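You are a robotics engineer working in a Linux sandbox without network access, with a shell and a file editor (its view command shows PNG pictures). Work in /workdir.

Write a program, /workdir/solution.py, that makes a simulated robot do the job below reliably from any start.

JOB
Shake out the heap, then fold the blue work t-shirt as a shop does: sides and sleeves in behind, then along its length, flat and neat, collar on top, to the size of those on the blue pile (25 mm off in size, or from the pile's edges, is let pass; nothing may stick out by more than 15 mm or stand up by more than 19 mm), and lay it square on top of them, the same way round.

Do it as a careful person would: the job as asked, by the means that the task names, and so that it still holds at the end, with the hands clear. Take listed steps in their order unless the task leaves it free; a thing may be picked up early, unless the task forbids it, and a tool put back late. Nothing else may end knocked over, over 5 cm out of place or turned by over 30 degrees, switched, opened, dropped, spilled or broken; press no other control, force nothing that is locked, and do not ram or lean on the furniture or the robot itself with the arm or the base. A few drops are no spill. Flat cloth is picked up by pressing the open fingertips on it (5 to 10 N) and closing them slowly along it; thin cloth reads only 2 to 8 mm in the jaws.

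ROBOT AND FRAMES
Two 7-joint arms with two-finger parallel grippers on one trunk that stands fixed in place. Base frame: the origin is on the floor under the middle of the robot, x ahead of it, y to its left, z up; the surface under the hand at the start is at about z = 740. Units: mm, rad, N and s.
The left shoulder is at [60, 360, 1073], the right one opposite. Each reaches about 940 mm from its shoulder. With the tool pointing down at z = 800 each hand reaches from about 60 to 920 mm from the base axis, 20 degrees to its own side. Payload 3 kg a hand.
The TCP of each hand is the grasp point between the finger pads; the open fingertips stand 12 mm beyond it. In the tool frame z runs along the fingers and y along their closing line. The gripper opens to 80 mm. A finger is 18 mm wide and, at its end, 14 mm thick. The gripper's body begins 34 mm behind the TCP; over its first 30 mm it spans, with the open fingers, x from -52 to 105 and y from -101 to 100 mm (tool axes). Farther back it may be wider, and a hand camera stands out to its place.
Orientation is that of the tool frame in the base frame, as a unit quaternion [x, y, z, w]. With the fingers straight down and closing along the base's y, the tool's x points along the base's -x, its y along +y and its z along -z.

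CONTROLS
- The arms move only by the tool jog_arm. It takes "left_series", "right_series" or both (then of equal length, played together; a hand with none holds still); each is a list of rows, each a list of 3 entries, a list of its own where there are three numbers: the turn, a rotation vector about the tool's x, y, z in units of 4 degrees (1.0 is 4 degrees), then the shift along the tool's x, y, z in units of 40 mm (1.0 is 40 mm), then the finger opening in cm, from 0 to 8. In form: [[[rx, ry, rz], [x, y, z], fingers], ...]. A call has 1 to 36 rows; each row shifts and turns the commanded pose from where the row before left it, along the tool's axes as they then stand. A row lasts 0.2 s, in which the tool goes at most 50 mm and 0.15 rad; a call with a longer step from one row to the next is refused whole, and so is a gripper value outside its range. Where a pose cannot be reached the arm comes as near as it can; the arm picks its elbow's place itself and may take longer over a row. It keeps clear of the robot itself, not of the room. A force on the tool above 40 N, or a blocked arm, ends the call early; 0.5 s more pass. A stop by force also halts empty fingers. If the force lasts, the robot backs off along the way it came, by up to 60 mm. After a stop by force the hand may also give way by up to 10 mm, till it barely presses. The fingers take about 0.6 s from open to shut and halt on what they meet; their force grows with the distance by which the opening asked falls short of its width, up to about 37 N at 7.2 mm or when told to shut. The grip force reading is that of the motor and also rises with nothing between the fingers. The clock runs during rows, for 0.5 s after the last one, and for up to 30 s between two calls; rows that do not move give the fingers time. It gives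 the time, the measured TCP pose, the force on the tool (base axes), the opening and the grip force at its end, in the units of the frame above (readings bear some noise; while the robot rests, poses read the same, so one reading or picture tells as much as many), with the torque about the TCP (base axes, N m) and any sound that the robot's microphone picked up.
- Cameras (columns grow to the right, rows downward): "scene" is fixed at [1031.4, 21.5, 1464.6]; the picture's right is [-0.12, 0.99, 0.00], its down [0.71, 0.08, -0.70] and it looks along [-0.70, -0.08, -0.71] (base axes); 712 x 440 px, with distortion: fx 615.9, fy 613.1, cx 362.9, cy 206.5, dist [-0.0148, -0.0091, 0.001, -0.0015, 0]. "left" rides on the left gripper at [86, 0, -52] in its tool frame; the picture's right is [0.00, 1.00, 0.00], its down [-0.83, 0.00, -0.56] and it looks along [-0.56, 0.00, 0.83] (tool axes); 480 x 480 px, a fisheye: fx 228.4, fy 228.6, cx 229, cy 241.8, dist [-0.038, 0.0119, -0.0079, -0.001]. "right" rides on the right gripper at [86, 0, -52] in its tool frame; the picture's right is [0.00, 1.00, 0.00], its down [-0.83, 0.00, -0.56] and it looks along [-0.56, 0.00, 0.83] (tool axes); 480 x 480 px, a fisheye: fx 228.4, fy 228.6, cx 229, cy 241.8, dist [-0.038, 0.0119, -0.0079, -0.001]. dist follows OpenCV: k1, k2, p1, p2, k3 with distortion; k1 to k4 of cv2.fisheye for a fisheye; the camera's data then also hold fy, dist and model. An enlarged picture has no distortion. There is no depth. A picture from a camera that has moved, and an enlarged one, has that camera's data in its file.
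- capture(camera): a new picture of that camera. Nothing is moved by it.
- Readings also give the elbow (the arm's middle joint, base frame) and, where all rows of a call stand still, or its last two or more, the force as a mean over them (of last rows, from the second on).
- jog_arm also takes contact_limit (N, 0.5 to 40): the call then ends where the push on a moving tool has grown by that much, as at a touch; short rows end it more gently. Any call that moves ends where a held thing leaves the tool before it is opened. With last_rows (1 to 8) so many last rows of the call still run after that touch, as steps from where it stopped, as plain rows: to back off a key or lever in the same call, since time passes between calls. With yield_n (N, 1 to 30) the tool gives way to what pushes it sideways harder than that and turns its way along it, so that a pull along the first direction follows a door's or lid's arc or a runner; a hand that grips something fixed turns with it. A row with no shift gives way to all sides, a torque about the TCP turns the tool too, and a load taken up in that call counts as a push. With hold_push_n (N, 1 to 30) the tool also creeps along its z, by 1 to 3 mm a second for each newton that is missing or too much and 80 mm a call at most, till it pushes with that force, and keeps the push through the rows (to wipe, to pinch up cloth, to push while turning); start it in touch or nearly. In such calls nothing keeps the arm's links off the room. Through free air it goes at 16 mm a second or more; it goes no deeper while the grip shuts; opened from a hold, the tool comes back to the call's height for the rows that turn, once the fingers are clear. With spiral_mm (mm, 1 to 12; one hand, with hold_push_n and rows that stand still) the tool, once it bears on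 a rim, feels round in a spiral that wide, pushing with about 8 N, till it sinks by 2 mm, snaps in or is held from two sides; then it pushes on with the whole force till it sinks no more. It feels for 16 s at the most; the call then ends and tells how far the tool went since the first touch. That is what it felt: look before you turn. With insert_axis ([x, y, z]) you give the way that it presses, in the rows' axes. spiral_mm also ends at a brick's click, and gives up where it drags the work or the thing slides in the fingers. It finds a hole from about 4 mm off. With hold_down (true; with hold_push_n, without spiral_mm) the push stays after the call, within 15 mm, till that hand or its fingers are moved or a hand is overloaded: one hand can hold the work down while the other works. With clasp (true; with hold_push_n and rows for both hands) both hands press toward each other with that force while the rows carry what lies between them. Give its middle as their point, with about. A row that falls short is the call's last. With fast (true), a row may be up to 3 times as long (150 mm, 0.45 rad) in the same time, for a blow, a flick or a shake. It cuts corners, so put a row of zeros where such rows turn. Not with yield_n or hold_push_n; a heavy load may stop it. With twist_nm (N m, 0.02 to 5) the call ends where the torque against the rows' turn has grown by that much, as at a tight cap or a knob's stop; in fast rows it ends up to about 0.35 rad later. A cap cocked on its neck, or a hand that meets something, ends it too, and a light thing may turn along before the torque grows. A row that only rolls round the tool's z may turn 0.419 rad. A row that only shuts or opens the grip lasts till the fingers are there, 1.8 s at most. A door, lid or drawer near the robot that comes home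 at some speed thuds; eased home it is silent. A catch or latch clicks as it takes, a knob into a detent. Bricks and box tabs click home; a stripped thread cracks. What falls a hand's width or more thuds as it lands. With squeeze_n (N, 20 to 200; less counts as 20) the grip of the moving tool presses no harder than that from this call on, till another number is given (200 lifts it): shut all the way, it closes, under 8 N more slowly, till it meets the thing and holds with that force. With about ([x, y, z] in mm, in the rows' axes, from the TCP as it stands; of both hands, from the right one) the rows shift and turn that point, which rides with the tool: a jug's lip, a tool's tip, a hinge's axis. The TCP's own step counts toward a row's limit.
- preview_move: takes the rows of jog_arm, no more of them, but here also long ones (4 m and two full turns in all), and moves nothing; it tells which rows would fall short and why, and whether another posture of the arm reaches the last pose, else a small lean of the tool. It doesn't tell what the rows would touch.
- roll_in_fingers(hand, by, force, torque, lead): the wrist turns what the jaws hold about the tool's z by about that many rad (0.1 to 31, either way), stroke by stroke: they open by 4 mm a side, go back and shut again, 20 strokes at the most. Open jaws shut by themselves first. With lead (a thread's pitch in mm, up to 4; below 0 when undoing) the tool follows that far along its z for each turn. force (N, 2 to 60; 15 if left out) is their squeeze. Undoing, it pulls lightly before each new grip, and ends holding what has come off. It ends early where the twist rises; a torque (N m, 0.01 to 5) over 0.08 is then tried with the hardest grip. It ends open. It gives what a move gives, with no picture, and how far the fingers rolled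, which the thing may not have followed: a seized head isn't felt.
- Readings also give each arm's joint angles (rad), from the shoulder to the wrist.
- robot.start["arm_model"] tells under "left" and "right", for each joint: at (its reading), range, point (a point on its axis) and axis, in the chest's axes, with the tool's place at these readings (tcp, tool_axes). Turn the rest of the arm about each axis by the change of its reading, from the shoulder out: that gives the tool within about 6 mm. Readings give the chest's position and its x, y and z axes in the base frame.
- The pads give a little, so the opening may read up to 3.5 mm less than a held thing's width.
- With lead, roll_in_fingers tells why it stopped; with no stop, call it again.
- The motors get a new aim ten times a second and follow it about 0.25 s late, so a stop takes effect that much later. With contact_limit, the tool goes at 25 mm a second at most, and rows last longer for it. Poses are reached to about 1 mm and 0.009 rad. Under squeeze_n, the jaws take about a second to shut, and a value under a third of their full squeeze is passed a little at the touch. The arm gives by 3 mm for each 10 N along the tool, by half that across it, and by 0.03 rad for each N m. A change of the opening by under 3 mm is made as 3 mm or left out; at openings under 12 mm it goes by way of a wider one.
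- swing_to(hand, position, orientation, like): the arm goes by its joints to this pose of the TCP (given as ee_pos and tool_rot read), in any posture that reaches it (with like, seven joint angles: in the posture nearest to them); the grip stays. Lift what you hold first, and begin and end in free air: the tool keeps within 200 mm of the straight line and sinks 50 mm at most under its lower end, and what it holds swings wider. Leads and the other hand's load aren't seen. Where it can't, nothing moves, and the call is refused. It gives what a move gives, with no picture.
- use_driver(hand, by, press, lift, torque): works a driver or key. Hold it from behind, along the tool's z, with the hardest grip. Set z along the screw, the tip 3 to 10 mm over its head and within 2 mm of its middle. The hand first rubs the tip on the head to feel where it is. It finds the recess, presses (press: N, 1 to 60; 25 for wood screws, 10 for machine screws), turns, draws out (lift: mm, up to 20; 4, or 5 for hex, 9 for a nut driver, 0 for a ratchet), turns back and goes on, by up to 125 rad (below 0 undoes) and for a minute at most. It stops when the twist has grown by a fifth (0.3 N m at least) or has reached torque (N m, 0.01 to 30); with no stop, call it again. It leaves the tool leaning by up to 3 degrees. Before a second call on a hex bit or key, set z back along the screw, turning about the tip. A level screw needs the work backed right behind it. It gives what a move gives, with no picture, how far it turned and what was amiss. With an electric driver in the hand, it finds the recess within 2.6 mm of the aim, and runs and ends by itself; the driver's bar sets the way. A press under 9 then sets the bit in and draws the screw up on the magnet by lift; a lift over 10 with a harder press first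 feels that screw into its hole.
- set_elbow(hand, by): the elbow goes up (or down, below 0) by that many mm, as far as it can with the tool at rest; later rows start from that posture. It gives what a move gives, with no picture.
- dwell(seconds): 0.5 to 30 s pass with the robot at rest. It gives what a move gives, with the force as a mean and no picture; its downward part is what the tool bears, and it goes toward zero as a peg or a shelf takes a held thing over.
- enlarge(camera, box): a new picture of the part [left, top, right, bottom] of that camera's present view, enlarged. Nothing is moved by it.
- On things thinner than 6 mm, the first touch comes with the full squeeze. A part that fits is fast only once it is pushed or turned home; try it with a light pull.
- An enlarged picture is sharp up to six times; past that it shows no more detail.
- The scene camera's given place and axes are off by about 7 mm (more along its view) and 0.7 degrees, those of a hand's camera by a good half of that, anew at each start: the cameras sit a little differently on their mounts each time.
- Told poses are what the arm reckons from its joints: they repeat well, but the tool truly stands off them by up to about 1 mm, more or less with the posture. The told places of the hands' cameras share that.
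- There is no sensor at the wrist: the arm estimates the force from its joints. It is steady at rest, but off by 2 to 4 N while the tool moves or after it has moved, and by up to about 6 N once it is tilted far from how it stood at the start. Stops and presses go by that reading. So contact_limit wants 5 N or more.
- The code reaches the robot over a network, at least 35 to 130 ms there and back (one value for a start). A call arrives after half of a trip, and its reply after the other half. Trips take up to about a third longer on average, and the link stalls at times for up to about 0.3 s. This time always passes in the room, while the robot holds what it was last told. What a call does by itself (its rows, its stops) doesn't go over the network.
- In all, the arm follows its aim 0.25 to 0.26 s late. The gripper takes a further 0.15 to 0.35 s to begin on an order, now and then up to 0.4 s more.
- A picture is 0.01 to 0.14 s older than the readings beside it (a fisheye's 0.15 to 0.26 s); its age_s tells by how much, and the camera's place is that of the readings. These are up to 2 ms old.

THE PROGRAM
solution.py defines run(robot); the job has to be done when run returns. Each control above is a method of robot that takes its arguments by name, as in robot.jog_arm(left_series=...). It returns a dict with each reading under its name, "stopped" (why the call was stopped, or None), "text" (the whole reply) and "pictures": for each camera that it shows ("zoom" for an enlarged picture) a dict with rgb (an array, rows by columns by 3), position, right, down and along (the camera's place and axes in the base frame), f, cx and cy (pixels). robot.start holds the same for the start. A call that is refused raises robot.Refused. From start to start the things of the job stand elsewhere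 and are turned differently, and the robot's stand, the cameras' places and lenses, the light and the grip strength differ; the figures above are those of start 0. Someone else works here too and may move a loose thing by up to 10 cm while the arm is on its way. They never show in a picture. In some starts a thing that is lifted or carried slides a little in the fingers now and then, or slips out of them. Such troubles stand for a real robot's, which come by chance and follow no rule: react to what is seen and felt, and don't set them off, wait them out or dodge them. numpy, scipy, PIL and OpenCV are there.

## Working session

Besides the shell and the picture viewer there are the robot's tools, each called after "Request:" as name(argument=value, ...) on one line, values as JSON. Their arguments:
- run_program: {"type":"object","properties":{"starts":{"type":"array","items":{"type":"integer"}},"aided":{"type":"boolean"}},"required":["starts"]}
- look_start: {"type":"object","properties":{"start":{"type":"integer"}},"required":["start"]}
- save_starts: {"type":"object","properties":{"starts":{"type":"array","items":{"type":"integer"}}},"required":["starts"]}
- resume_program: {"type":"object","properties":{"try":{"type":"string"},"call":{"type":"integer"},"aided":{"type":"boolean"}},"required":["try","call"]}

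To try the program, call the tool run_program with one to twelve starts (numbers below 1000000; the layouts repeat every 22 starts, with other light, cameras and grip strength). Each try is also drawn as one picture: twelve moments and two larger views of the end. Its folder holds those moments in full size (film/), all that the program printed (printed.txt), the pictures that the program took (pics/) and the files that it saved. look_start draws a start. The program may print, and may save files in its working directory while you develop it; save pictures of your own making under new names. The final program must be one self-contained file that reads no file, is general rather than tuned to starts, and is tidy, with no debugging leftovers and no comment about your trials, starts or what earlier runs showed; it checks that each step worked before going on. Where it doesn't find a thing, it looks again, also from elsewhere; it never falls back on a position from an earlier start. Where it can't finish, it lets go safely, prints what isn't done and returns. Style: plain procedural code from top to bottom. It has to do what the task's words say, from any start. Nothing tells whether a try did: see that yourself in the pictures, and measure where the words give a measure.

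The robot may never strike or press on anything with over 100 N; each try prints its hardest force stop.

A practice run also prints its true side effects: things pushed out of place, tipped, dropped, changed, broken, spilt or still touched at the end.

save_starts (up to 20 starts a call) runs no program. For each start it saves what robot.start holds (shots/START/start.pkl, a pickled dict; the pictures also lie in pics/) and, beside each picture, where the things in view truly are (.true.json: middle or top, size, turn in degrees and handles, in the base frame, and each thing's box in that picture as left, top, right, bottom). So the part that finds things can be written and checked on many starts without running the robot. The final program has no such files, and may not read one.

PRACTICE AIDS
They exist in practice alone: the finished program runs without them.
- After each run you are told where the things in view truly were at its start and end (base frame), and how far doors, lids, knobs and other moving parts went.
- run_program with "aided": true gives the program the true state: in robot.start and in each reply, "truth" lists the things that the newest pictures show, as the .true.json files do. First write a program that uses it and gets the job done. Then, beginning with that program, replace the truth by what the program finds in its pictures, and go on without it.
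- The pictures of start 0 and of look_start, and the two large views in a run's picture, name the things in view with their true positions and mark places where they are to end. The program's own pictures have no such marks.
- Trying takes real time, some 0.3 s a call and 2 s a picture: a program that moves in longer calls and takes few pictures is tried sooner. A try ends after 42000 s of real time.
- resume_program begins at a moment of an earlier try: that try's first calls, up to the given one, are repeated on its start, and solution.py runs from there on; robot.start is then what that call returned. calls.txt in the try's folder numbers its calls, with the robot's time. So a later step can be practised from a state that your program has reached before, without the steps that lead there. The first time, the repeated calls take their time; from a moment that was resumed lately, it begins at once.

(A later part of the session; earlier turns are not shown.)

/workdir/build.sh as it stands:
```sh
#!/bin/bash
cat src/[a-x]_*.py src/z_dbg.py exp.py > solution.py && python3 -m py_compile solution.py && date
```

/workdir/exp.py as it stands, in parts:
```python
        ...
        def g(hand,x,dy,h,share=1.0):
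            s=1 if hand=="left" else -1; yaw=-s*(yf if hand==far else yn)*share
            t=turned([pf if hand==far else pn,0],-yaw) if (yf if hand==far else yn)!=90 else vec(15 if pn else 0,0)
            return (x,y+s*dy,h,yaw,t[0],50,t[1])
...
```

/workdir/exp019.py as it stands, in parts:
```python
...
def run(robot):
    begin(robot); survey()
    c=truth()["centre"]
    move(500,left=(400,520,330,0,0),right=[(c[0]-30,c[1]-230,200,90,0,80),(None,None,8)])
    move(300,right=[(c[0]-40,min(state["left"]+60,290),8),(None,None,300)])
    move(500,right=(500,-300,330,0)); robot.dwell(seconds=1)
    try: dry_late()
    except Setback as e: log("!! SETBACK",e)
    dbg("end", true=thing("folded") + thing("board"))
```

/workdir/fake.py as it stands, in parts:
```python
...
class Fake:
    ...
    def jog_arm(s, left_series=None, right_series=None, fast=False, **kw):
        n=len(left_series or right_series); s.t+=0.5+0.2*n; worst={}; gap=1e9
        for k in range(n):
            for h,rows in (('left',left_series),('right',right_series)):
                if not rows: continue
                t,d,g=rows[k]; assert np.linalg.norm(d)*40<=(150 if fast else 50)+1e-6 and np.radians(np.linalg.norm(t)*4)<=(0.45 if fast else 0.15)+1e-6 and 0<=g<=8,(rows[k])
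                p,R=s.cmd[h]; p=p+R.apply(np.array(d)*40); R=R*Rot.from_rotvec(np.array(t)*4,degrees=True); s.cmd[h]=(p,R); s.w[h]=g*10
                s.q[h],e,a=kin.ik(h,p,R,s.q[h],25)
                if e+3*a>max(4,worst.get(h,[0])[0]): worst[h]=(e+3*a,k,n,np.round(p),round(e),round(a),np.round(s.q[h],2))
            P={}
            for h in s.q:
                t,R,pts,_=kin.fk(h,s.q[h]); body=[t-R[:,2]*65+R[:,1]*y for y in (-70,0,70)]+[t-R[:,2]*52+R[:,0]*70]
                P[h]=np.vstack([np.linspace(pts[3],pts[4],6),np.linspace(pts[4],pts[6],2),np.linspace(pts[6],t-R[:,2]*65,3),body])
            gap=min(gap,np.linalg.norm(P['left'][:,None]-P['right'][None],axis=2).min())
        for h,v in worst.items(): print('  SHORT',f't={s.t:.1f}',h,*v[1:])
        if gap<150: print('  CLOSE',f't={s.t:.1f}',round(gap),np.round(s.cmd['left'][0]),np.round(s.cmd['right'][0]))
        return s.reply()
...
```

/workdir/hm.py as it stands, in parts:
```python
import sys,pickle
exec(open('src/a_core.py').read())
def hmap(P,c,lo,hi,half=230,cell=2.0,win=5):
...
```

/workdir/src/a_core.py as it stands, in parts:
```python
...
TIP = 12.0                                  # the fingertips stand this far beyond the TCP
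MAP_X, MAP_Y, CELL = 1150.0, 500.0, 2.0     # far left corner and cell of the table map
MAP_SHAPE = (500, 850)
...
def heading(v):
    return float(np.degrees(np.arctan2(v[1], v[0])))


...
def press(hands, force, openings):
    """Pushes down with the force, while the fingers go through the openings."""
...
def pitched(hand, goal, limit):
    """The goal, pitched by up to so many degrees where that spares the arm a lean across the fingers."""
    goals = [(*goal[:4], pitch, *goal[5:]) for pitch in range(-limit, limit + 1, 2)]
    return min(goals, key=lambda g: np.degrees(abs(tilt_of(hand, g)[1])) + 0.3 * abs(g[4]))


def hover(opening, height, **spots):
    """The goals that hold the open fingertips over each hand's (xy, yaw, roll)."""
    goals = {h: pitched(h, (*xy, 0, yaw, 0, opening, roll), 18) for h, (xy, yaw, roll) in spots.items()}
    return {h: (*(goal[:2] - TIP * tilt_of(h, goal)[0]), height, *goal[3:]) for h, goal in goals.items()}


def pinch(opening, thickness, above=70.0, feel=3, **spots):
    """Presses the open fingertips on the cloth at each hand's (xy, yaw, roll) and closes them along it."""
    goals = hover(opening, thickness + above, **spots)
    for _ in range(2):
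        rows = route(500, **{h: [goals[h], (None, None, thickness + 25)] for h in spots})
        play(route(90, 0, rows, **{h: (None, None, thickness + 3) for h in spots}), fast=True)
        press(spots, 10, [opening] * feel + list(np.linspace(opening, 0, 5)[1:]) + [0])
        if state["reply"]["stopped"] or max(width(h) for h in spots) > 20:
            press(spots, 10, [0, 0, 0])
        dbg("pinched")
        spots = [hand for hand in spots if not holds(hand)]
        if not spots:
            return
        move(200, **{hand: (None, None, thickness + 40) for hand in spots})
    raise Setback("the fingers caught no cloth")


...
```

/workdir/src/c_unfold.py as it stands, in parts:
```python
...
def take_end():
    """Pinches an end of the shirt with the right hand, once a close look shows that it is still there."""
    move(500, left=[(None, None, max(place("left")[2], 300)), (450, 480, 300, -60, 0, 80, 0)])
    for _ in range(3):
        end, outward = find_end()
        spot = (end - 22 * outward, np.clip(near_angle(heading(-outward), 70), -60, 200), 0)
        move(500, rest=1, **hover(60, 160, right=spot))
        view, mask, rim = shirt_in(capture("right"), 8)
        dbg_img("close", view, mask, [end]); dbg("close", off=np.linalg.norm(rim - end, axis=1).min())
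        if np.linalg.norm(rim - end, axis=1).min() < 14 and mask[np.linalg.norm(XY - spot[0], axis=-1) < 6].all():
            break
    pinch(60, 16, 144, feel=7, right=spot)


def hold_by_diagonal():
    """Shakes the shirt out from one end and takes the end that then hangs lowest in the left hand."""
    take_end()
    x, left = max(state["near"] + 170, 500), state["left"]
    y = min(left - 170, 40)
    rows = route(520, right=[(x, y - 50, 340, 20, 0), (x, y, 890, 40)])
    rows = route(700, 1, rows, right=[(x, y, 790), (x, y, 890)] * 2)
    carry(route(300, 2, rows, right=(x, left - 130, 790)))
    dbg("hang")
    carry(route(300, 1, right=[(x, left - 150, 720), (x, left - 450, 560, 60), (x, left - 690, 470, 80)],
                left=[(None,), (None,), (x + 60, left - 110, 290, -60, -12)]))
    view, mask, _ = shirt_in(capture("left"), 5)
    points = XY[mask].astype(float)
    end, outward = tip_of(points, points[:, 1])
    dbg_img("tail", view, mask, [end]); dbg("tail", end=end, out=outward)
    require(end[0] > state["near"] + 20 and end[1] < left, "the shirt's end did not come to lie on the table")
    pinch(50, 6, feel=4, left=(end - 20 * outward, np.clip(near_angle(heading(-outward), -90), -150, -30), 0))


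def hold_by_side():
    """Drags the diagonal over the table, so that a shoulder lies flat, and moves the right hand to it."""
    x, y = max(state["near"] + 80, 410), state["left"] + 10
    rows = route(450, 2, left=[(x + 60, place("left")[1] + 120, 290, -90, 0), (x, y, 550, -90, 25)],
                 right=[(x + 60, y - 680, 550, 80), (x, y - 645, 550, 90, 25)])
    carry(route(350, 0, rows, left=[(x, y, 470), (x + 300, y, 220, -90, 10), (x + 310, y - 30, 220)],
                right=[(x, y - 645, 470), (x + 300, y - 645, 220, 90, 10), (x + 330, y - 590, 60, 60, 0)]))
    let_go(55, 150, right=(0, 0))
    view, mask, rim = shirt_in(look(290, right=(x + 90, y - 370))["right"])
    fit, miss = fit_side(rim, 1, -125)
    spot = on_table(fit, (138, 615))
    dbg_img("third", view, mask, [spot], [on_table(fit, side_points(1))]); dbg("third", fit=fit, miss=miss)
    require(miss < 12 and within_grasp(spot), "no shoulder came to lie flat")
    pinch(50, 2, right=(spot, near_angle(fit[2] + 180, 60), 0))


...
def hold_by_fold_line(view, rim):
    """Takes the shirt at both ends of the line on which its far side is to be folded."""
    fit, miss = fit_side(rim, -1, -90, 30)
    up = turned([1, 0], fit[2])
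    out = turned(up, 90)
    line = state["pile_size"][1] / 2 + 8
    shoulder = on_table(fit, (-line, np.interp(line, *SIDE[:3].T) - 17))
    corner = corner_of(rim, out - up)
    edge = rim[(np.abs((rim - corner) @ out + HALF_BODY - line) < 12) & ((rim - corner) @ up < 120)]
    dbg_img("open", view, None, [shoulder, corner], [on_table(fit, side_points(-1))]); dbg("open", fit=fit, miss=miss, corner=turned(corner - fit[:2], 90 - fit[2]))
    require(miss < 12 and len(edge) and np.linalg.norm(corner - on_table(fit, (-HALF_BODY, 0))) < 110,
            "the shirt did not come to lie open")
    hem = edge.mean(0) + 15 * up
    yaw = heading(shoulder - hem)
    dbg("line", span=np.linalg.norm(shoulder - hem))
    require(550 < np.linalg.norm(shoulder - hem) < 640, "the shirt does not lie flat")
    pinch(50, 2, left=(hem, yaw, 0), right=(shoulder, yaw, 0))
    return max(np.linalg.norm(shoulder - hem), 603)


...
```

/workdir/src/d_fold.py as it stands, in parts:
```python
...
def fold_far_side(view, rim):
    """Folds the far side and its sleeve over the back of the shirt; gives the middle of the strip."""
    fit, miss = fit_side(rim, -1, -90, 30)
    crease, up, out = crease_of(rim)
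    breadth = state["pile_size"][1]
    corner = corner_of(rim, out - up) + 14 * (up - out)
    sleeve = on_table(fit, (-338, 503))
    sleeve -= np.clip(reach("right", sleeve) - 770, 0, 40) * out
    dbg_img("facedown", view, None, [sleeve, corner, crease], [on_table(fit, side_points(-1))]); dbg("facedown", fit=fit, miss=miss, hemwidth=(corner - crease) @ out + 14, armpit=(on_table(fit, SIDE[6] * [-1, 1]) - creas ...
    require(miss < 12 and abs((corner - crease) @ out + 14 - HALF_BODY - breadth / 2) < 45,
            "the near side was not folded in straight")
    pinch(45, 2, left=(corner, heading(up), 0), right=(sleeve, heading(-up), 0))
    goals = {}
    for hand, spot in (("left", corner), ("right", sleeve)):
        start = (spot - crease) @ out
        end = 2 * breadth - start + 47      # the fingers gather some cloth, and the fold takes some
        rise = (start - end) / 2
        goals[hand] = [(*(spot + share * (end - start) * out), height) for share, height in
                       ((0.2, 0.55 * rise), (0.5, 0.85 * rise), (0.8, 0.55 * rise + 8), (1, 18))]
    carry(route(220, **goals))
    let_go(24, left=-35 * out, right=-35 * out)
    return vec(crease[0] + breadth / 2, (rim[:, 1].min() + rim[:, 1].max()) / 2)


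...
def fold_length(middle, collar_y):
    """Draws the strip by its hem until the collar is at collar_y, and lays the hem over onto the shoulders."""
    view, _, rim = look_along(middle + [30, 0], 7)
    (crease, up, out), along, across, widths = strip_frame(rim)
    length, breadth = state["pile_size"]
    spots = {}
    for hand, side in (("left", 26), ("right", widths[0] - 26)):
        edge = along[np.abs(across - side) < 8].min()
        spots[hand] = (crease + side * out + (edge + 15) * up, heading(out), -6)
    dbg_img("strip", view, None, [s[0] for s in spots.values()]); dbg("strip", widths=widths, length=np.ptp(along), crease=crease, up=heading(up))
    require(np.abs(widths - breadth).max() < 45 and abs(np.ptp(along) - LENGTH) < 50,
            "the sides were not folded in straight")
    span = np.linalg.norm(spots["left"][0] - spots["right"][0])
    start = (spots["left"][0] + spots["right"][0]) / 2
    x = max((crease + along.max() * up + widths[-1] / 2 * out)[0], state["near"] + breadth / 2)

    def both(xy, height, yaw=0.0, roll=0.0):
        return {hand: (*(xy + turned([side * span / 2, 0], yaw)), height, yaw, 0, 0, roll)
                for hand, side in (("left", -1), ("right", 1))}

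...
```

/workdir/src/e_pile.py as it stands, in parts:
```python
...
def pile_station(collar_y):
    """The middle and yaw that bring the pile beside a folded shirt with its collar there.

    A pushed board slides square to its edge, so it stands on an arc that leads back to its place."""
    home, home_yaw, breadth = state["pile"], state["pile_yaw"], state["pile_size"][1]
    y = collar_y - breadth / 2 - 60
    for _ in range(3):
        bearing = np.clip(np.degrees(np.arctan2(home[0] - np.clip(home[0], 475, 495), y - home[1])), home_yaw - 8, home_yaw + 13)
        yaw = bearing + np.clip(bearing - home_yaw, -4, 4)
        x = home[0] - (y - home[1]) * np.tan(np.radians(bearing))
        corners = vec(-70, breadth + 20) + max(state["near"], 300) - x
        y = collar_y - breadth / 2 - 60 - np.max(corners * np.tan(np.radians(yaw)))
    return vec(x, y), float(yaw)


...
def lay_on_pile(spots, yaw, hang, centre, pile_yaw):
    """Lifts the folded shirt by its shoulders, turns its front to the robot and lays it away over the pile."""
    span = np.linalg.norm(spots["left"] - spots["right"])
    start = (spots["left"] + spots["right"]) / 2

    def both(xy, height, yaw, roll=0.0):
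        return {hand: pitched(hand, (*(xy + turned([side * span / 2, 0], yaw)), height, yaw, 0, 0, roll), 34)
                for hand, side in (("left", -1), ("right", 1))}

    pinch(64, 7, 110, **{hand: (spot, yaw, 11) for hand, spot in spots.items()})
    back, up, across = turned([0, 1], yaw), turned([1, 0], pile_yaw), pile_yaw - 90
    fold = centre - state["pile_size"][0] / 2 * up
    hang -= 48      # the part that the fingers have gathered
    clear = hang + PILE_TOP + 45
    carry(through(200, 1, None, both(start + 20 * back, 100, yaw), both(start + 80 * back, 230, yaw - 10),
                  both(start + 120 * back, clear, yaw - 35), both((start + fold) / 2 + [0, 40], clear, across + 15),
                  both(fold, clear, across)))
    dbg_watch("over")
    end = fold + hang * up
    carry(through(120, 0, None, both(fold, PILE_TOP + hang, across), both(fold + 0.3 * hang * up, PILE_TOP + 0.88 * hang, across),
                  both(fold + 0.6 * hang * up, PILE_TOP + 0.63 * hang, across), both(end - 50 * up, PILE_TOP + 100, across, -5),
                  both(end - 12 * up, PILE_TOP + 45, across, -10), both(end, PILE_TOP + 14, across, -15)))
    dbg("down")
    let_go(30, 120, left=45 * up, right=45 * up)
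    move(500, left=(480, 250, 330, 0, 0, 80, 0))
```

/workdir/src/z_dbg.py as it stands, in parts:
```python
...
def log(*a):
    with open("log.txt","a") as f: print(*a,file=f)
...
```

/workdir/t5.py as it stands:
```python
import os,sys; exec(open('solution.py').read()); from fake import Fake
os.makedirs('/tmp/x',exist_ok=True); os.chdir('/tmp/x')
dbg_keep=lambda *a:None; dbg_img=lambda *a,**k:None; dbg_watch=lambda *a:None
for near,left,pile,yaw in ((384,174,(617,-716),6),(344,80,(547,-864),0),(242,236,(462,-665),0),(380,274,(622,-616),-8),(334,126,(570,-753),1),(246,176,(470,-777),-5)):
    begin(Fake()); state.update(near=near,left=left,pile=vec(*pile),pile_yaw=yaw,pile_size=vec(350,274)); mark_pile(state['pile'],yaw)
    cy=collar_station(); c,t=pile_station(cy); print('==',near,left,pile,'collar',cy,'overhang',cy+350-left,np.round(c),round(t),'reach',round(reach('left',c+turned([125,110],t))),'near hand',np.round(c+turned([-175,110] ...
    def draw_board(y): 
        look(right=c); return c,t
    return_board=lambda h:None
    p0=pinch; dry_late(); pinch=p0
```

```bash
cd /workdir && python3 - <<'E'
def sub(p,*pairs):
    s=open(p).read()
    for a,b in pairs:
        assert s.count(a)==1,(p,a,s.count(a)); s=s.replace(a,b)
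    open(p,'w').write(s)
sub('src/a_core.py',
('''0.3 * abs(g[4]))''','''0.3 * abs(g[4] - goal[4]))'''),
('''over each hand's (xy, yaw, roll)."""
    goals = {h: pitched(h, (*xy, 0, yaw, 0, opening, roll), 18) for h, (xy, yaw, roll) in spots.items()}''',
'''over each hand's (xy, yaw, pitch, roll)."""
    goals = {h: pitched(h, (*xy, 0, yaw, pitch, opening, roll), 18) for h, (xy, yaw, pitch, roll) in spots.items()}'''),
("each hand's (xy, yaw, roll) and closes","each hand's (xy, yaw, pitch, roll) and closes"),
("press(spots, 10, [opening] * feel","press(spots, 8, [opening] * feel"),
("press(spots, 10, [0, 0, 0])","press(spots, 8, [0, 0, 0])"),
("MAP_X, MAP_Y, CELL =","""APART = {"left": 16, "right": 0}            # pitches that keep the wrists apart when the right hand is ahead
MAP_X, MAP_Y, CELL ="""))
sub('src/c_unfold.py',
("-60, 200), 0)","-60, 200), 0, 0)"),("-150, -30), 0))","-150, -30), 0, 0))"),("180, 60), 0))","180, 60), 0, 0))"),
("left=(hem, yaw, 0), right=(shoulder, yaw, 0)","left=(hem, yaw, 0, 0), right=(shoulder, yaw, 0, 0)"))
sub('src/d_fold.py',
("left=(corner, heading(up), 0), right=(sleeve, heading(-up), 0)","left=(corner, heading(up), 0, 0), right=(sleeve, heading(-up), 0, 0)"),
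("heading(out), -6)","heading(out), APART[hand], -6)"),
("height, yaw, 0, 0, roll)","height, yaw, APART[hand], 0, roll)"))
sub('src/e_pile.py',
("height, yaw, 0, 0, roll), 34)","height, yaw, APART[hand], 0, roll), 34)"),
("(spot, yaw, 11)","(spot, yaw, APART[hand], 11)"),
("y = collar_y - breadth / 2 - 60\n","y = collar_y - breadth / 2 - 75\n"),
("y = collar_y - breadth / 2 - 60 - np","y = collar_y - breadth / 2 - 75 - np"))
E
sed -i 's/if gap<150/if gap<170/' fake.py; cp exp019.py exp.py; sed -i 's/right=\[(c\[0\]-40,min(state\["left"\]+60,290),8),(None,None,300)\]/right=[(min(c[0]-40,560),min(state["left"]+60,290),12),(None,None,300)]/' exp.py; tail -8 exp.py; ./build.sh && python3 t5.py
```

```text
    begin(robot); survey()
    c=truth()["centre"]
    move(500,left=(400,520,330,0,0),right=[(c[0]-30,c[1]-230,200,90,0,80),(None,None,8)])
    move(300,right=[(min(c[0]-40,560),min(state["left"]+60,290),12),(None,None,300)])
    move(500,right=(500,-300,330,0)); robot.dwell(seconds=1)
    try: dry_late()
    except Setback as e: log("!! SETBACK",e)
    dbg("end", true=thing("folded") + thing("board"))
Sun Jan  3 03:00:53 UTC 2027
== 384 174 (617, -716) collar -130.0 overhang 46.0 [ 512. -412.] 23 reach 814 near hand [ 308. -379.]
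  CLOSE t=22.1 161 [ 416.  241. 1151.] [ 640.  241. 1151.]
  CLOSE t=24.2 164 [416. 100. 942.] [640. 100. 942.]
  CLOSE t=36.4 158 [417. -85. 762.] [636. -83. 762.]
  CLOSE t=38.5 168 [417. -85. 762.] [636. -83. 762.]
  CLOSE t=44.8 159 [ 309. -381. 1125.] [ 393. -580. 1125.]
  CLOSE t=49.5 164 [ 568. -272.  813.] [ 652. -470.  813.]
  CLOSE t=50.8 164 [ 568. -272.  813.] [ 652. -470.  813.]
  CLOSE t=52.1 164 [ 609. -254.  933.] [ 693. -453.  933.]
== 344 80 (547, -864) collar -210.0 overhang 60.0 [ 495. -450.] 11 reach 865 near hand [ 302. -376.]
  CLOSE t=22.3 167 [ 376.  230. 1082.] [ 600.  230. 1082.]
  CLOSE t=36.6 154 [ 377. -163.  762.] [ 596. -165.  762.]
  CLOSE t=38.7 167 [ 377. -163.  762.] [ 596. -165.  762.]
  CLOSE t=44.6 157 [ 302. -378. 1125.] [ 344. -590. 1125.]
  CLOSE t=49.3 164 [ 578. -324.  813.] [ 620. -536.  813.]
== 242 236 (462, -665) collar -110 overhang 4 [ 475. -342.] -5 reach 814 near hand [ 309. -218.]
  CLOSE t=16.9 147 [326. 186. 760.] [550. 186. 760.]
  CLOSE t=19.0 152 [326. 186. 760.] [550. 186. 760.]
  CLOSE t=21.5 148 [ 326.  316. 1096.] [ 550.  316. 1096.]
  CLOSE t=23.4 156 [326. 120. 942.] [550. 120. 942.]
  swing left 0 0
  swing right 0 0
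  CLOSE t=41.2 147 [327. -63. 762.] [546. -65. 762.]
  CLOSE t=43.3 167 [327. -63. 762.] [546. -65. 762.]
  CLOSE t=49.0 148 [ 309. -220. 1125.] [ 292. -435. 1125.]
  CLOSE t=53.7 164 [ 589. -243.  813.] [ 572. -458.  813.]
== 380 274 (622, -616) collar -100 overhang -24 [ 596. -324.] 9 reach 850 near hand [ 406. -243.]
  CLOSE t=16.9 156 [409. 230. 760.] [631. 229. 760.]
  CLOSE t=19.0 161 [409. 230. 760.] [631. 229. 760.]
  CLOSE t=21.9 160 [ 412.  245. 1177.] [ 636.  245. 1177.]
  CLOSE t=24.2 164 [412. 130. 942.] [636. 130. 942.]
  swing left 0 0
  CLOSE t=39.2 167 [413. -55. 762.] [632. -53. 762.]
  CLOSE t=41.3 168 [413. -55. 762.] [632. -53. 762.]
  CLOSE t=47.2 156 [ 407. -245. 1123.] [ 441. -458. 1123.]
  CLOSE t=51.9 164 [ 682. -201.  813.] [ 716. -415.  813.]
== 334 126 (570, -753) collar -164.0 overhang 60.0 [ 495. -415.] 17 reach 823 near hand [ 296. -360.]
  CLOSE t=21.9 164 [ 364.  276. 1082.] [ 588.  276. 1082.]
  CLOSE t=23.8 167 [364.  66. 942.] [588.  66. 942.]
  swing right 0 0
  CLOSE t=38.8 157 [ 365. -117.  762.] [ 584. -119.  762.]
  CLOSE t=40.9 167 [ 365. -117.  762.] [ 584. -119.  762.]
  CLOSE t=47.0 159 [ 297. -362. 1123.] [ 358. -569. 1123.]
  CLOSE t=51.7 164 [ 564. -282.  813.] [ 625. -489.  813.]
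  CLOSE t=53.0 166 [ 564. -282.  813.] [ 625. -489.  813.]
  CLOSE t=54.3 169 [ 607. -270.  933.] [ 669. -477.  933.]
== 246 176 (470, -777) collar -150.0 overhang 24.0 [ 475. -369.] 3 reach 812 near hand [ 294. -269.]
  CLOSE t=21.7 156 [ 326.  290. 1082.] [ 550.  290. 1082.]
  CLOSE t=23.6 161 [326.  80. 942.] [550.  80. 942.]
  swing right 0 0
  CLOSE t=38.6 149 [ 327. -103.  762.] [ 546. -105.  762.]
  CLOSE t=40.7 167 [ 327. -103.  762.] [ 546. -105.  762.]
  CLOSE t=46.6 153 [ 294. -271. 1125.] [ 307. -487. 1125.]
  CLOSE t=51.3 164 [ 575. -255.  813.] [ 587. -471.  813.]
  CLOSE t=52.6 168 [ 575. -255.  813.] [ 587. -471.  813.]
```

```bash
cd /workdir && sed -i 's/APART = {"left": 16, "right": 0}  /APART = {"left": 16, "right": -6} /' src/a_core.py && grep -n APART src/a_core.py && ./build.sh
```

```text
16:APART = {"left": 16, "right": -6}           # pitches that keep the wrists apart when the right hand is ahead
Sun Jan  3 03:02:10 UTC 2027
```

Request:
run_program(starts=[0,4,5,8,10,1], aided=true)

```text
start 0: the program ran to its end; ended at 128 s after 81 calls; force stops 0; side effects: tee shirt on the floor; picture: runs/021_start0/film.png
truly, at the start (base frame, mm): blue work t-shirt middle [649.0, -9.0, 784.0], its own corners (two of the hem, then the upper outer ends) [[631.0, 84.0, 744.0], [669.0, -18.0, 742.0], [513.0, 58.0, 752.0], [702.0, 65.0, 741.0]], the middle of its top edge [628.0, -123.0, 744.0], 12% lying open
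truly, at the end (base frame, mm): blue work t-shirt middle [659.0, 353.0, 22.0], its own corners (two of the hem, then the upper outer ends) [[759.0, 161.0, 3.0], [590.0, 194.0, 7.0], [525.0, 347.0, 37.0], [812.0, 166.0, 19.0]], the middle of its top edge [723.0, 495.0, 2.0], 27% lying open; folded blue t-shirt middle [625.0, -716.0, 777.0], turned -71.0 degrees; folded blue t-shirt middle [635.0, -709.0, 757.0], turned -74.0 degrees; shirt board middle [629.0, -710.0, 744.0], turned -72.0 degrees

start 4: the program ran to its end; ended at 83 s after 57 calls; force stops 2, the hardest at 40 N; side effects: tee shirt on the floor; tee board was pushed out of place; tee pile is still touched; tee board is still touched; picture: runs/021_start4/film.png
truly, at the start (base frame, mm): blue work t-shirt middle [607.0, -131.0, 784.0], its own corners (two of the hem, then the upper outer ends) [[598.0, -37.0, 744.0], [627.0, -142.0, 742.0], [478.0, -53.0, 752.0], [667.0, -62.0, 741.0]], the middle of its top edge [577.0, -243.0, 744.0], 12% lying open
truly, at the end (base frame, mm): blue work t-shirt middle [631.0, 231.0, 21.0], its own corners (two of the hem, then the upper outer ends) [[751.0, 29.0, 2.0], [593.0, 85.0, 8.0], [512.0, 160.0, 15.0], [692.0, 69.0, 32.0]], the middle of its top edge [654.0, 366.0, 53.0], 23% lying open; folded blue t-shirt middle [560.0, -636.0, 757.0], turned -81.0 degrees; shirt board middle [552.0, -643.0, 744.0], turned -79.0 degrees; folded blue t-shirt middle [547.0, -649.0, 777.0], turned -78.0 degrees

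start 5: the program ran to its end; ended at 51 s after 30 calls; force stops 0; side effects: tee shirt on the floor; picture: runs/021_start5/film.png
truly, at the start (base frame, mm): blue work t-shirt middle [496.0, 8.0, 784.0], its own corners (two of the hem, then the upper outer ends) [[475.0, 101.0, 744.0], [517.0, 0.0, 742.0], [358.0, 71.0, 752.0], [547.0, 84.0, 741.0]], the middle of its top edge [479.0, -106.0, 744.0], 12% lying open
truly, at the end (base frame, mm): blue work t-shirt middle [507.0, 394.0, 18.0], its own corners (two of the hem, then the upper outer ends) [[557.0, 232.0, 2.0], [462.0, 249.0, 28.0], [499.0, 658.0, 1.0], [640.0, 192.0, 1.0]], the middle of its top edge [571.0, 468.0, 1.0], 30% lying open

start 8: the program ran to its end; ended at 145 s after 90 calls; force stops 0; side effects: tee shirt on the floor; picture: runs/021_start8/film.png
truly, at the start (base frame, mm): blue work t-shirt middle [673.0, 89.0, 784.0], its own corners (two of the hem, then the upper outer ends) [[627.0, 173.0, 744.0], [695.0, 87.0, 742.0], [523.0, 111.0, 752.0], [701.0, 176.0, 741.0]], the middle of its top edge [689.0, -25.0, 744.0], 12% lying open
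truly, at the end (base frame, mm): folded blue t-shirt middle [628.0, -613.0, 777.0], turned -93.0 degrees; folded blue t-shirt middle [645.0, -615.0, 757.0], turned -96.0 degrees; shirt board middle [637.0, -604.0, 744.0], turned -95.0 degrees

start 10: the program ran to its end; ended at 171 s after 116 calls; force stops 3, the hardest at 40 N; side effects: tee shirt on the floor; picture: runs/021_start10/film.png
truly, at the start (base frame, mm): blue work t-shirt middle [624.0, 22.0, 784.0], its own corners (two of the hem, then the upper outer ends) [[612.0, 117.0, 744.0], [644.0, 12.0, 742.0], [493.0, 98.0, 752.0], [682.0, 93.0, 741.0]], the middle of its top edge [597.0, -90.0, 744.0], 12% lying open
truly, at the end (base frame, mm): blue work t-shirt middle [637.0, 288.0, 22.0], its own corners (two of the hem, then the upper outer ends) [[798.0, 150.0, 17.0], [594.0, 138.0, 9.0], [512.0, 239.0, 41.0], [684.0, 107.0, 24.0]], the middle of its top edge [671.0, 447.0, 4.0], 24% lying open; folded blue t-shirt middle [573.0, -751.0, 777.0], turned -66.0 degrees; folded blue t-shirt middle [582.0, -750.0, 757.0], turned -68.0 degrees; shirt board middle [577.0, -744.0, 744.0], turned -67.0 degrees

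start 1: the program ran to its end; ended at 112 s after 76 calls; force stops 3, the hardest at 44 N; side effects: tee shirt on the floor; tee board was pushed out of place; picture: runs/021_start1/film.png
truly, at the start (base frame, mm): blue work t-shirt middle [536.0, 62.0, 784.0], its own corners (two of the hem, then the upper outer ends) [[516.0, 155.0, 744.0], [557.0, 54.0, 742.0], [398.0, 125.0, 752.0], [588.0, 139.0, 741.0]], the middle of its top edge [519.0, -52.0, 744.0], 12% lying open
truly, at the end (base frame, mm): blue work t-shirt middle [536.0, 335.0, 19.0], its own corners (two of the hem, then the upper outer ends) [[545.0, 193.0, 2.0], [473.0, 178.0, 10.0], [555.0, 584.0, 5.0], [678.0, 143.0, 9.0]], the middle of its top edge [596.0, 422.0, 1.0], 27% lying open; folded blue t-shirt middle [489.0, -502.0, 757.0], turned -94.0 degrees; shirt board middle [479.0, -500.0, 744.0], turned -93.0 degrees; folded blue t-shirt middle [473.0, -503.0, 777.0], turned -91.0 degrees
```

```bash
cd /workdir && cat > lg.py <<'E'
import sys,re
for f in sys.argv[2:]:
    print('===',f); L=open(f'runs/{f}/log.txt').read().split('\n'); t0=float(sys.argv[1])
    for l in L:
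        m=re.search(r't=([\d.]+)',l)
        if m and float(m.group(1))<t0: continue
        l=re.sub(r' own .*','',l); l=re.sub(r' q=\[[^\]]*\]','',l); l=re.sub(r' wall=\d+','',l); l=l.replace('(the readings are from after the stop); the commanded pose is now the measured one','').replace('   jog ','  ').replace(', ',',')
        print(l[:330])
E
python3 lg.py 36 021_start5 021_start4 021_start1
```

```text
=== 021_start5
  t=36.4 rows=4 | l [509,188,858] err=[0,1,-2] 0.0deg F=[-2,0,-3] w=24.1 | r [387,-310,857] err=[2,1,-3] 0.4deg F=[-2,1,-1] w=24.1 
  t=39.4 rows=8 | l [560,33,1102] err=[0,0,0] 0.3deg F=[-2,-1,-1] w=79.9 | r [560,-308,1102] err=[0,-1,0] 0.3deg F=[-1,1,-1] w=79.9 
[strip] t=39.4 widths=[276.0,276.0,276.0,276.0,276.0,276.0,276.0,276.0] length=678.0 crease=[300.0,-122.0] up=-90.0
  t=41.9 rows=4 | l [326,188,952] err=[0,0,0] 0.3deg F=[-2,1,0] w=50.0 
  t=45.6 rows=9 | l [325,189,761] err=[-2,1,1] 0.5deg F=[0,-1,0] w=50.0 | r [551,187,759] err=[0,-1,-1] 0.2deg F=[-1,0,0] w=50.0 
  t=48.9 rows=0 | l [324,188,754] err=[-2,-1,-6] 0.3deg F=[0,1,7] w=0.0 | r [549,188,754] err=[-2,0,-6] 0.2deg F=[-3,1,8] w=0.0 
[pinched] t=48.9
  t=50.9 rows=11 | l [327,209,848] err=[1,-107,-258] 21.3deg F=[-1,-2,0] w=0.0 | r [551,217,873] err=[1,-99,-232] 28.2deg F=[0,0,0] w=0.0  !! left hand out of reach,approached as far as the arm can: row 4 (row 4: the arm would meet the other arm; short by 30.0 mm and 0.035 rad)
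!! SETBACK the left hand did not get to where it was sent
[end] t=50.9 true=[]

=== 021_start4
  t=37.6 rows=9 | l [609,-146,1102] err=[1,-1,0] 0.3deg F=[-1,0,0] w=80.0 | r [607,-484,1102] err=[0,2,0] 0.4deg F=[0,2,-2] w=80.0 
[strip] t=37.6 widths=[276.0,276.0,276.0,276.0,276.0,276.0,276.0,276.0] length=678.0 crease=[350.0,-300.0] up=-90.0
  t=39.4 rows=4 | l [372,12,952] err=[-1,2,0] 0.5deg F=[1,1,-1] w=50.4 
  t=42.6 rows=9 | l [371,10,760] err=[-2,0,0] 0.7deg F=[-1,1,-1] w=50.4 | r [601,11,762] err=[0,0,2] 0.1deg F=[0,0,0] w=50.0 
  t=45.7 rows=0 | l [371,10,756] err=[-1,0,-4] 1.0deg F=[-2,4,9] w=0.0 | r [599,12,754] err=[-2,2,-6] 0.6deg F=[-2,5,8] w=0.0 
[pinched] t=45.7
  t=48.5 rows=10 | l [376,244,1079] err=[0,1,-3] 0.6deg F=[1,1,0] w=0.0 | r [602,242,1076] err=[2,-1,-6] 0.5deg F=[1,0,-2] w=0.0 
[drawn] t=48.5 short=-0.9 y=243.1 height=330.0
  t=50.6 rows=7 | l [375,34,942] err=[-1,0,0] 0.2deg F=[0,1,-1] w=0.0 | r [600,33,941] err=[0,-1,-1] 0.4deg F=[1,0,-1] w=0.0 
[aim] t=50.6 near=[351.5,-141.0] far=[624.5,-141.0] top=-196.0
  t=52.9 rows=8 | l [377,-98,777] err=[1,1,1] 0.1deg F=[1,2,0] w=0.0 | r [600,-98,777] err=[0,2,1] 0.2deg F=[0,0,1] w=0.0 
  t=54.7 rows=4 | l [377,-98,777] err=[1,1,1] 0.2deg F=[1,2,-2] w=30.0 | r [600,-98,777] err=[0,1,1] 0.2deg F=[1,0,-1] w=30.0 
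  t=56.8 rows=4 | l [377,-144,867] err=[1,0,1] 0.2deg F=[-1,1,-1] w=30.0 | r [600,-143,866] err=[0,1,0] 0.3deg F=[-1,1,-1] w=30.0 
[folded] t=56.8
  t=59.1 rows=5 | r [562,-480,1051] err=[2,0,-1] 0.4deg F=[0,0,0] w=79.8 
  t=60.6 rows=5 | l [560,-19,1053] err=[-1,0,1] 0.5deg F=[-2,0,-1] w=79.8 
[packet] t=60.6 size=[352.0,276.0] widths=[276.0,276.0,276.0,276.0,276.0,276.0,276.0,276.0] ends=[328.0,326.0] up=-90.0
  t=62.8 rows=4 | l [482,300,1083] err=[2,0,1] 0.3deg F=[0,0,-2] w=79.8 
  t=65.4 rows=6 | r [617,-864,1090] err=[-2,-1,1] 0.2deg F=[0,0,0] w=79.8 
[pile] t=65.4 centre=[546.2,-863.3] yaw=1.2 size=[338.9,270.7] true=[([550,-863,777],1.0),([567,-857,757],-1.0),([556,-859,744],0.0)]
  t=67.2 rows=5 | r [617,-698,982] err=[1,1,0] 0.6deg F=[0,0,-1] w=79.8 
[edge] t=67.2 off=164.8 point=[542.7,-698.5] yaw=-0.1
[station] t=67.2 goal=[495.0,-432.1] yaw=10.8
  t=69.6 rows=9 | r [547,-704,763] err=[1,0,1] 0.2deg F=[0,1,-2] w=79.8 
  t=70.7 rows=0 | r [549,-705,760] err=[2,0,-2] 0.2deg F=[-2,5,19] w=79.6 
  t=72.9 rows=8 | r [520,-561,760] err=[0,-3,0] 0.7deg F=[0,-6,20] w=79.4 
  t=74.0 rows=3 | r [517,-559,892] err=[-2,2,-10] 0.5deg F=[1,0,-1] w=79.8 
  t=76.2 rows=8 | r [602,-721,1089] err=[0,-2,0] 0.5deg F=[1,0,-1] w=79.8 
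[pile] t=76.2 centre=[534.6,-727.8] yaw=6.6 size=[340.2,270.7] true=[([539,-728,777],6.0),([554,-716,757],4.0),([545,-723,744],5.0)]
  t=77.7 rows=4 | r [588,-564,981] err=[-1,0,-1] 0.2deg F=[1,0,-2] w=79.8 
[edge] t=77.7 off=164.0 point=[515.6,-564.9] yaw=5.3
  t=80.3 rows=9 | r [521,-571,762] err=[0,0,0] 0.2deg F=[-1,0,-1] w=79.8 
  t=81.4 rows=0 | r [521,-570,760] err=[1,0,-2] 0.1deg F=[-4,4,21] w=79.8 
  t=83.0 rows=8 | r [508,-495,760] err=[16,-74,0] 0.6deg F=[0,1,0] w=79.8 !! stopped in row 6 (right hand): the force on the tool passed its limit at 40 N 
!! SETBACK stopped in row 6 (right hand): the force on the tool passed its limit at 40 N 
[end] t=83.0 true=[([560,-636,757],9.0),([547,-649,777],12.0),([552,-643,744],11.0)]

=== 021_start1
  t=38.0 rows=8 | l [560,-47,1102] err=[0,0,0] 0.4deg F=[2,-2,-2] w=80.0 | r [558,-386,1103] err=[-2,1,1] 0.7deg F=[0,0,1] w=80.0 
[strip] t=38.0 widths=[276.0,276.0,276.0,276.0,276.0,276.0,276.0,276.0] length=678.0 crease=[300.0,-202.0] up=-90.0
  t=39.9 rows=4 | l [323,110,952] err=[1,1,0] 0.9deg F=[-1,-1,0] w=49.6 
  t=44.8 rows=9 | l [321,108,760] err=[-2,0,0] 0.7deg F=[0,0,-2] w=49.6 | r [552,108,760] err=[1,-1,0] 0.6deg F=[0,0,1] w=49.9 
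  t=48.0 rows=0 | l [322,109,755] err=[-1,1,-5] 1.0deg F=[-3,4,6] w=0.0 | r [551,109,754] err=[0,1,-6] 0.3deg F=[-2,3,9] w=0.0 
[pinched] t=48.0
  t=50.8 rows=10 | l [327,291,1078] err=[1,1,-4] 0.3deg F=[0,-1,0] w=0.0 | r [552,290,1077] err=[2,0,-5] 0.5deg F=[0,-1,1] w=0.0 
[drawn] t=50.8 short=0.0 y=290.0 height=330.0
  t=53.1 rows=7 | l [325,80,942] err=[-1,0,0] 0.3deg F=[-2,2,-1] w=0.0 | r [550,80,942] err=[0,0,0] 0.2deg F=[0,-1,2] w=0.0 
[aim] t=53.1 near=[301.5,-95.0] far=[574.5,-95.0] top=-150.0
  t=55.5 rows=8 | l [327,-53,776] err=[1,0,0] 0.2deg F=[-2,1,-2] w=0.0 | r [551,-53,776] err=[1,0,0] 0.4deg F=[0,0,3] w=0.0 
  t=57.3 rows=4 | l [327,-53,777] err=[1,0,1] 0.2deg F=[-1,2,-2] w=30.1 | r [551,-53,776] err=[1,0,0] 0.5deg F=[1,0,2] w=30.1 
  t=58.8 rows=4 | l [327,-98,867] err=[1,0,1] 0.2deg F=[-2,1,-1] w=30.1 | r [551,-98,866] err=[1,0,0] 0.4deg F=[1,1,1] w=30.1 
[folded] t=58.8
  t=61.1 rows=5 | r [560,-478,1052] err=[0,2,0] 0.2deg F=[0,0,-2] w=80.0 
  t=64.5 rows=0 | l [512,27,1052] err=[0,0,0] 0.0deg F=[1,-1,-2] w=30.1 
  t=65.7 rows=3 | l [510,27,1052] err=[-1,0,0] 0.2deg F=[0,-1,-1] w=80.0 
[packet] t=65.7 size=[354.0,276.0] widths=[276.0,276.0,276.0,276.0,276.0,276.0,276.0,276.0] ends=[328.0,330.0] up=-90.0
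  t=67.2 rows=3 | l [481,301,1082] err=[1,1,0] 0.4deg F=[-1,2,-1] w=80.0 
  t=69.6 rows=5 | r [544,-776,1091] err=[0,-1,2] 0.3deg F=[0,0,-1] w=80.0 
[pile] t=69.6 centre=[470.9,-773.9] yaw=-3.9 size=[344.0,273.9] true=[([473,-777,777],-4.0),([490,-778,757],-6.0),([480,-773,744],-5.0)]
  t=71.2 rows=4 | r [555,-609,981] err=[0,1,-1] 0.4deg F=[0,0,1] w=80.0 
[edge] t=71.2 off=162.7 point=[481.9,-611.6] yaw=-5.6
[station] t=71.2 goal=[475.0,-369.3] yaw=3.4
  t=73.9 rows=10 | r [487,-618,762] err=[1,0,0] 0.2deg F=[0,1,0] w=80.0 
  t=74.9 rows=0 | r [487,-618,760] err=[1,0,-2] 0.1deg F=[-1,1,2] w=80.0 !! stopped in row 2 (right hand): the force on the tool passed its limit at 40 N 
  t=76.9 rows=7 | r [479,-479,760] err=[-1,0,0] 0.4deg F=[-1,0,0] w=80.0 
  t=78.1 rows=3 | r [480,-480,902] err=[1,0,0] 0.4deg F=[0,1,0] w=80.0 
  t=80.5 rows=9 | r [546,-639,1089] err=[0,0,0] 0.3deg F=[0,0,2] w=80.0 
  t=82.2 rows=4 | r [544,-769,1089] err=[0,0,0] 0.2deg F=[0,0,1] w=80.0 
[pile] t=82.2 centre=[471.0,-774.4] yaw=-3.9 size=[343.7,274.3] true=[([473,-777,777],-4.0),([490,-778,757],-6.0),([480,-773,744],-5.0)]
  t=83.8 rows=4 | r [555,-610,982] err=[0,0,0] 0.3deg F=[0,0,1] w=80.0 
[edge] t=83.8 off=164.4 point=[482.2,-610.4] yaw=-5.5
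  t=86.5 rows=10 | r [486,-618,762] err=[0,-1,0] 0.3deg F=[-1,0,1] w=80.0 
  t=87.8 rows=0 | r [486,-617,760] err=[0,0,-2] 0.3deg F=[-6,3,21] w=80.0 
  t=89.8 rows=7 | r [481,-483,759] err=[2,-4,-1] 1.0deg F=[1,-11,18] w=79.7 
  t=91.0 rows=3 | r [477,-480,894] err=[-4,3,-8] 0.8deg F=[-1,0,1] w=80.0 
  t=93.4 rows=9 | r [544,-640,1090] err=[-1,-1,1] 0.5deg F=[0,1,1] w=80.0 
[pile] t=93.4 centre=[450.0,-649.8] yaw=-11.3 size=[344.0,273.8] true=[([452,-653,777],-11.0),([467,-651,757],-14.0),([459,-651,744],-12.0)]
  t=95.0 rows=4 | r [556,-488,981] err=[0,0,-1] 0.2deg F=[0,-1,1] w=80.0 
[edge] t=95.0 off=162.5 point=[481.9,-490.5] yaw=-12.6
  t=97.8 rows=10 | r [485,-497,762] err=[0,0,0] 0.2deg F=[0,-1,2] w=80.0 
  t=99.0 rows=0 | r [485,-497,760] err=[1,0,-2] 0.2deg F=[-3,1,20] w=79.7 
  t=101.2 rows=8 | r [476,-356,760] err=[1,-5,0] 0.4deg F=[1,-15,20] w=79.4 
  t=102.5 rows=3 | r [474,-352,894] err=[-3,4,-8] 0.5deg F=[0,0,1] w=80.0 
  t=104.9 rows=9 | r [536,-510,1089] err=[0,-1,0] 0.4deg F=[1,0,1] w=80.0 
[pile] t=104.9 centre=[454.1,-516.0] yaw=-6.8 size=[344.9,274.4] true=[([457,-519,777],-7.0),([473,-521,757],-9.0),([464,-516,744],-8.0)]
  t=106.4 rows=4 | r [547,-352,982] err=[1,0,0] 0.4deg F=[1,0,1] w=80.0 
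[edge] t=106.4 off=163.4 point=[473.5,-353.7] yaw=-8.3
  t=109.2 rows=10 | r [477,-359,762] err=[0,1,0] 0.4deg F=[0,0,2] w=80.0 
  t=110.4 rows=0 | r [477,-359,760] err=[1,1,-2] 0.1deg F=[-4,1,21] w=80.0 
  t=111.5 rows=8 | r [478,-344,760] err=[12,-135,0] 10.4deg F=[0,-1,2] w=80.0 !! stopped in row 3 (right hand): the force on the tool passed its limit at 44 N 
!! SETBACK stopped in row 3 (right hand): the force on the tool passed its limit at 44 N 
[end] t=111.5 true=[([489,-502,757],-4.0),([473,-503,777],-1.0),([479,-500,744],-3.0)]
```

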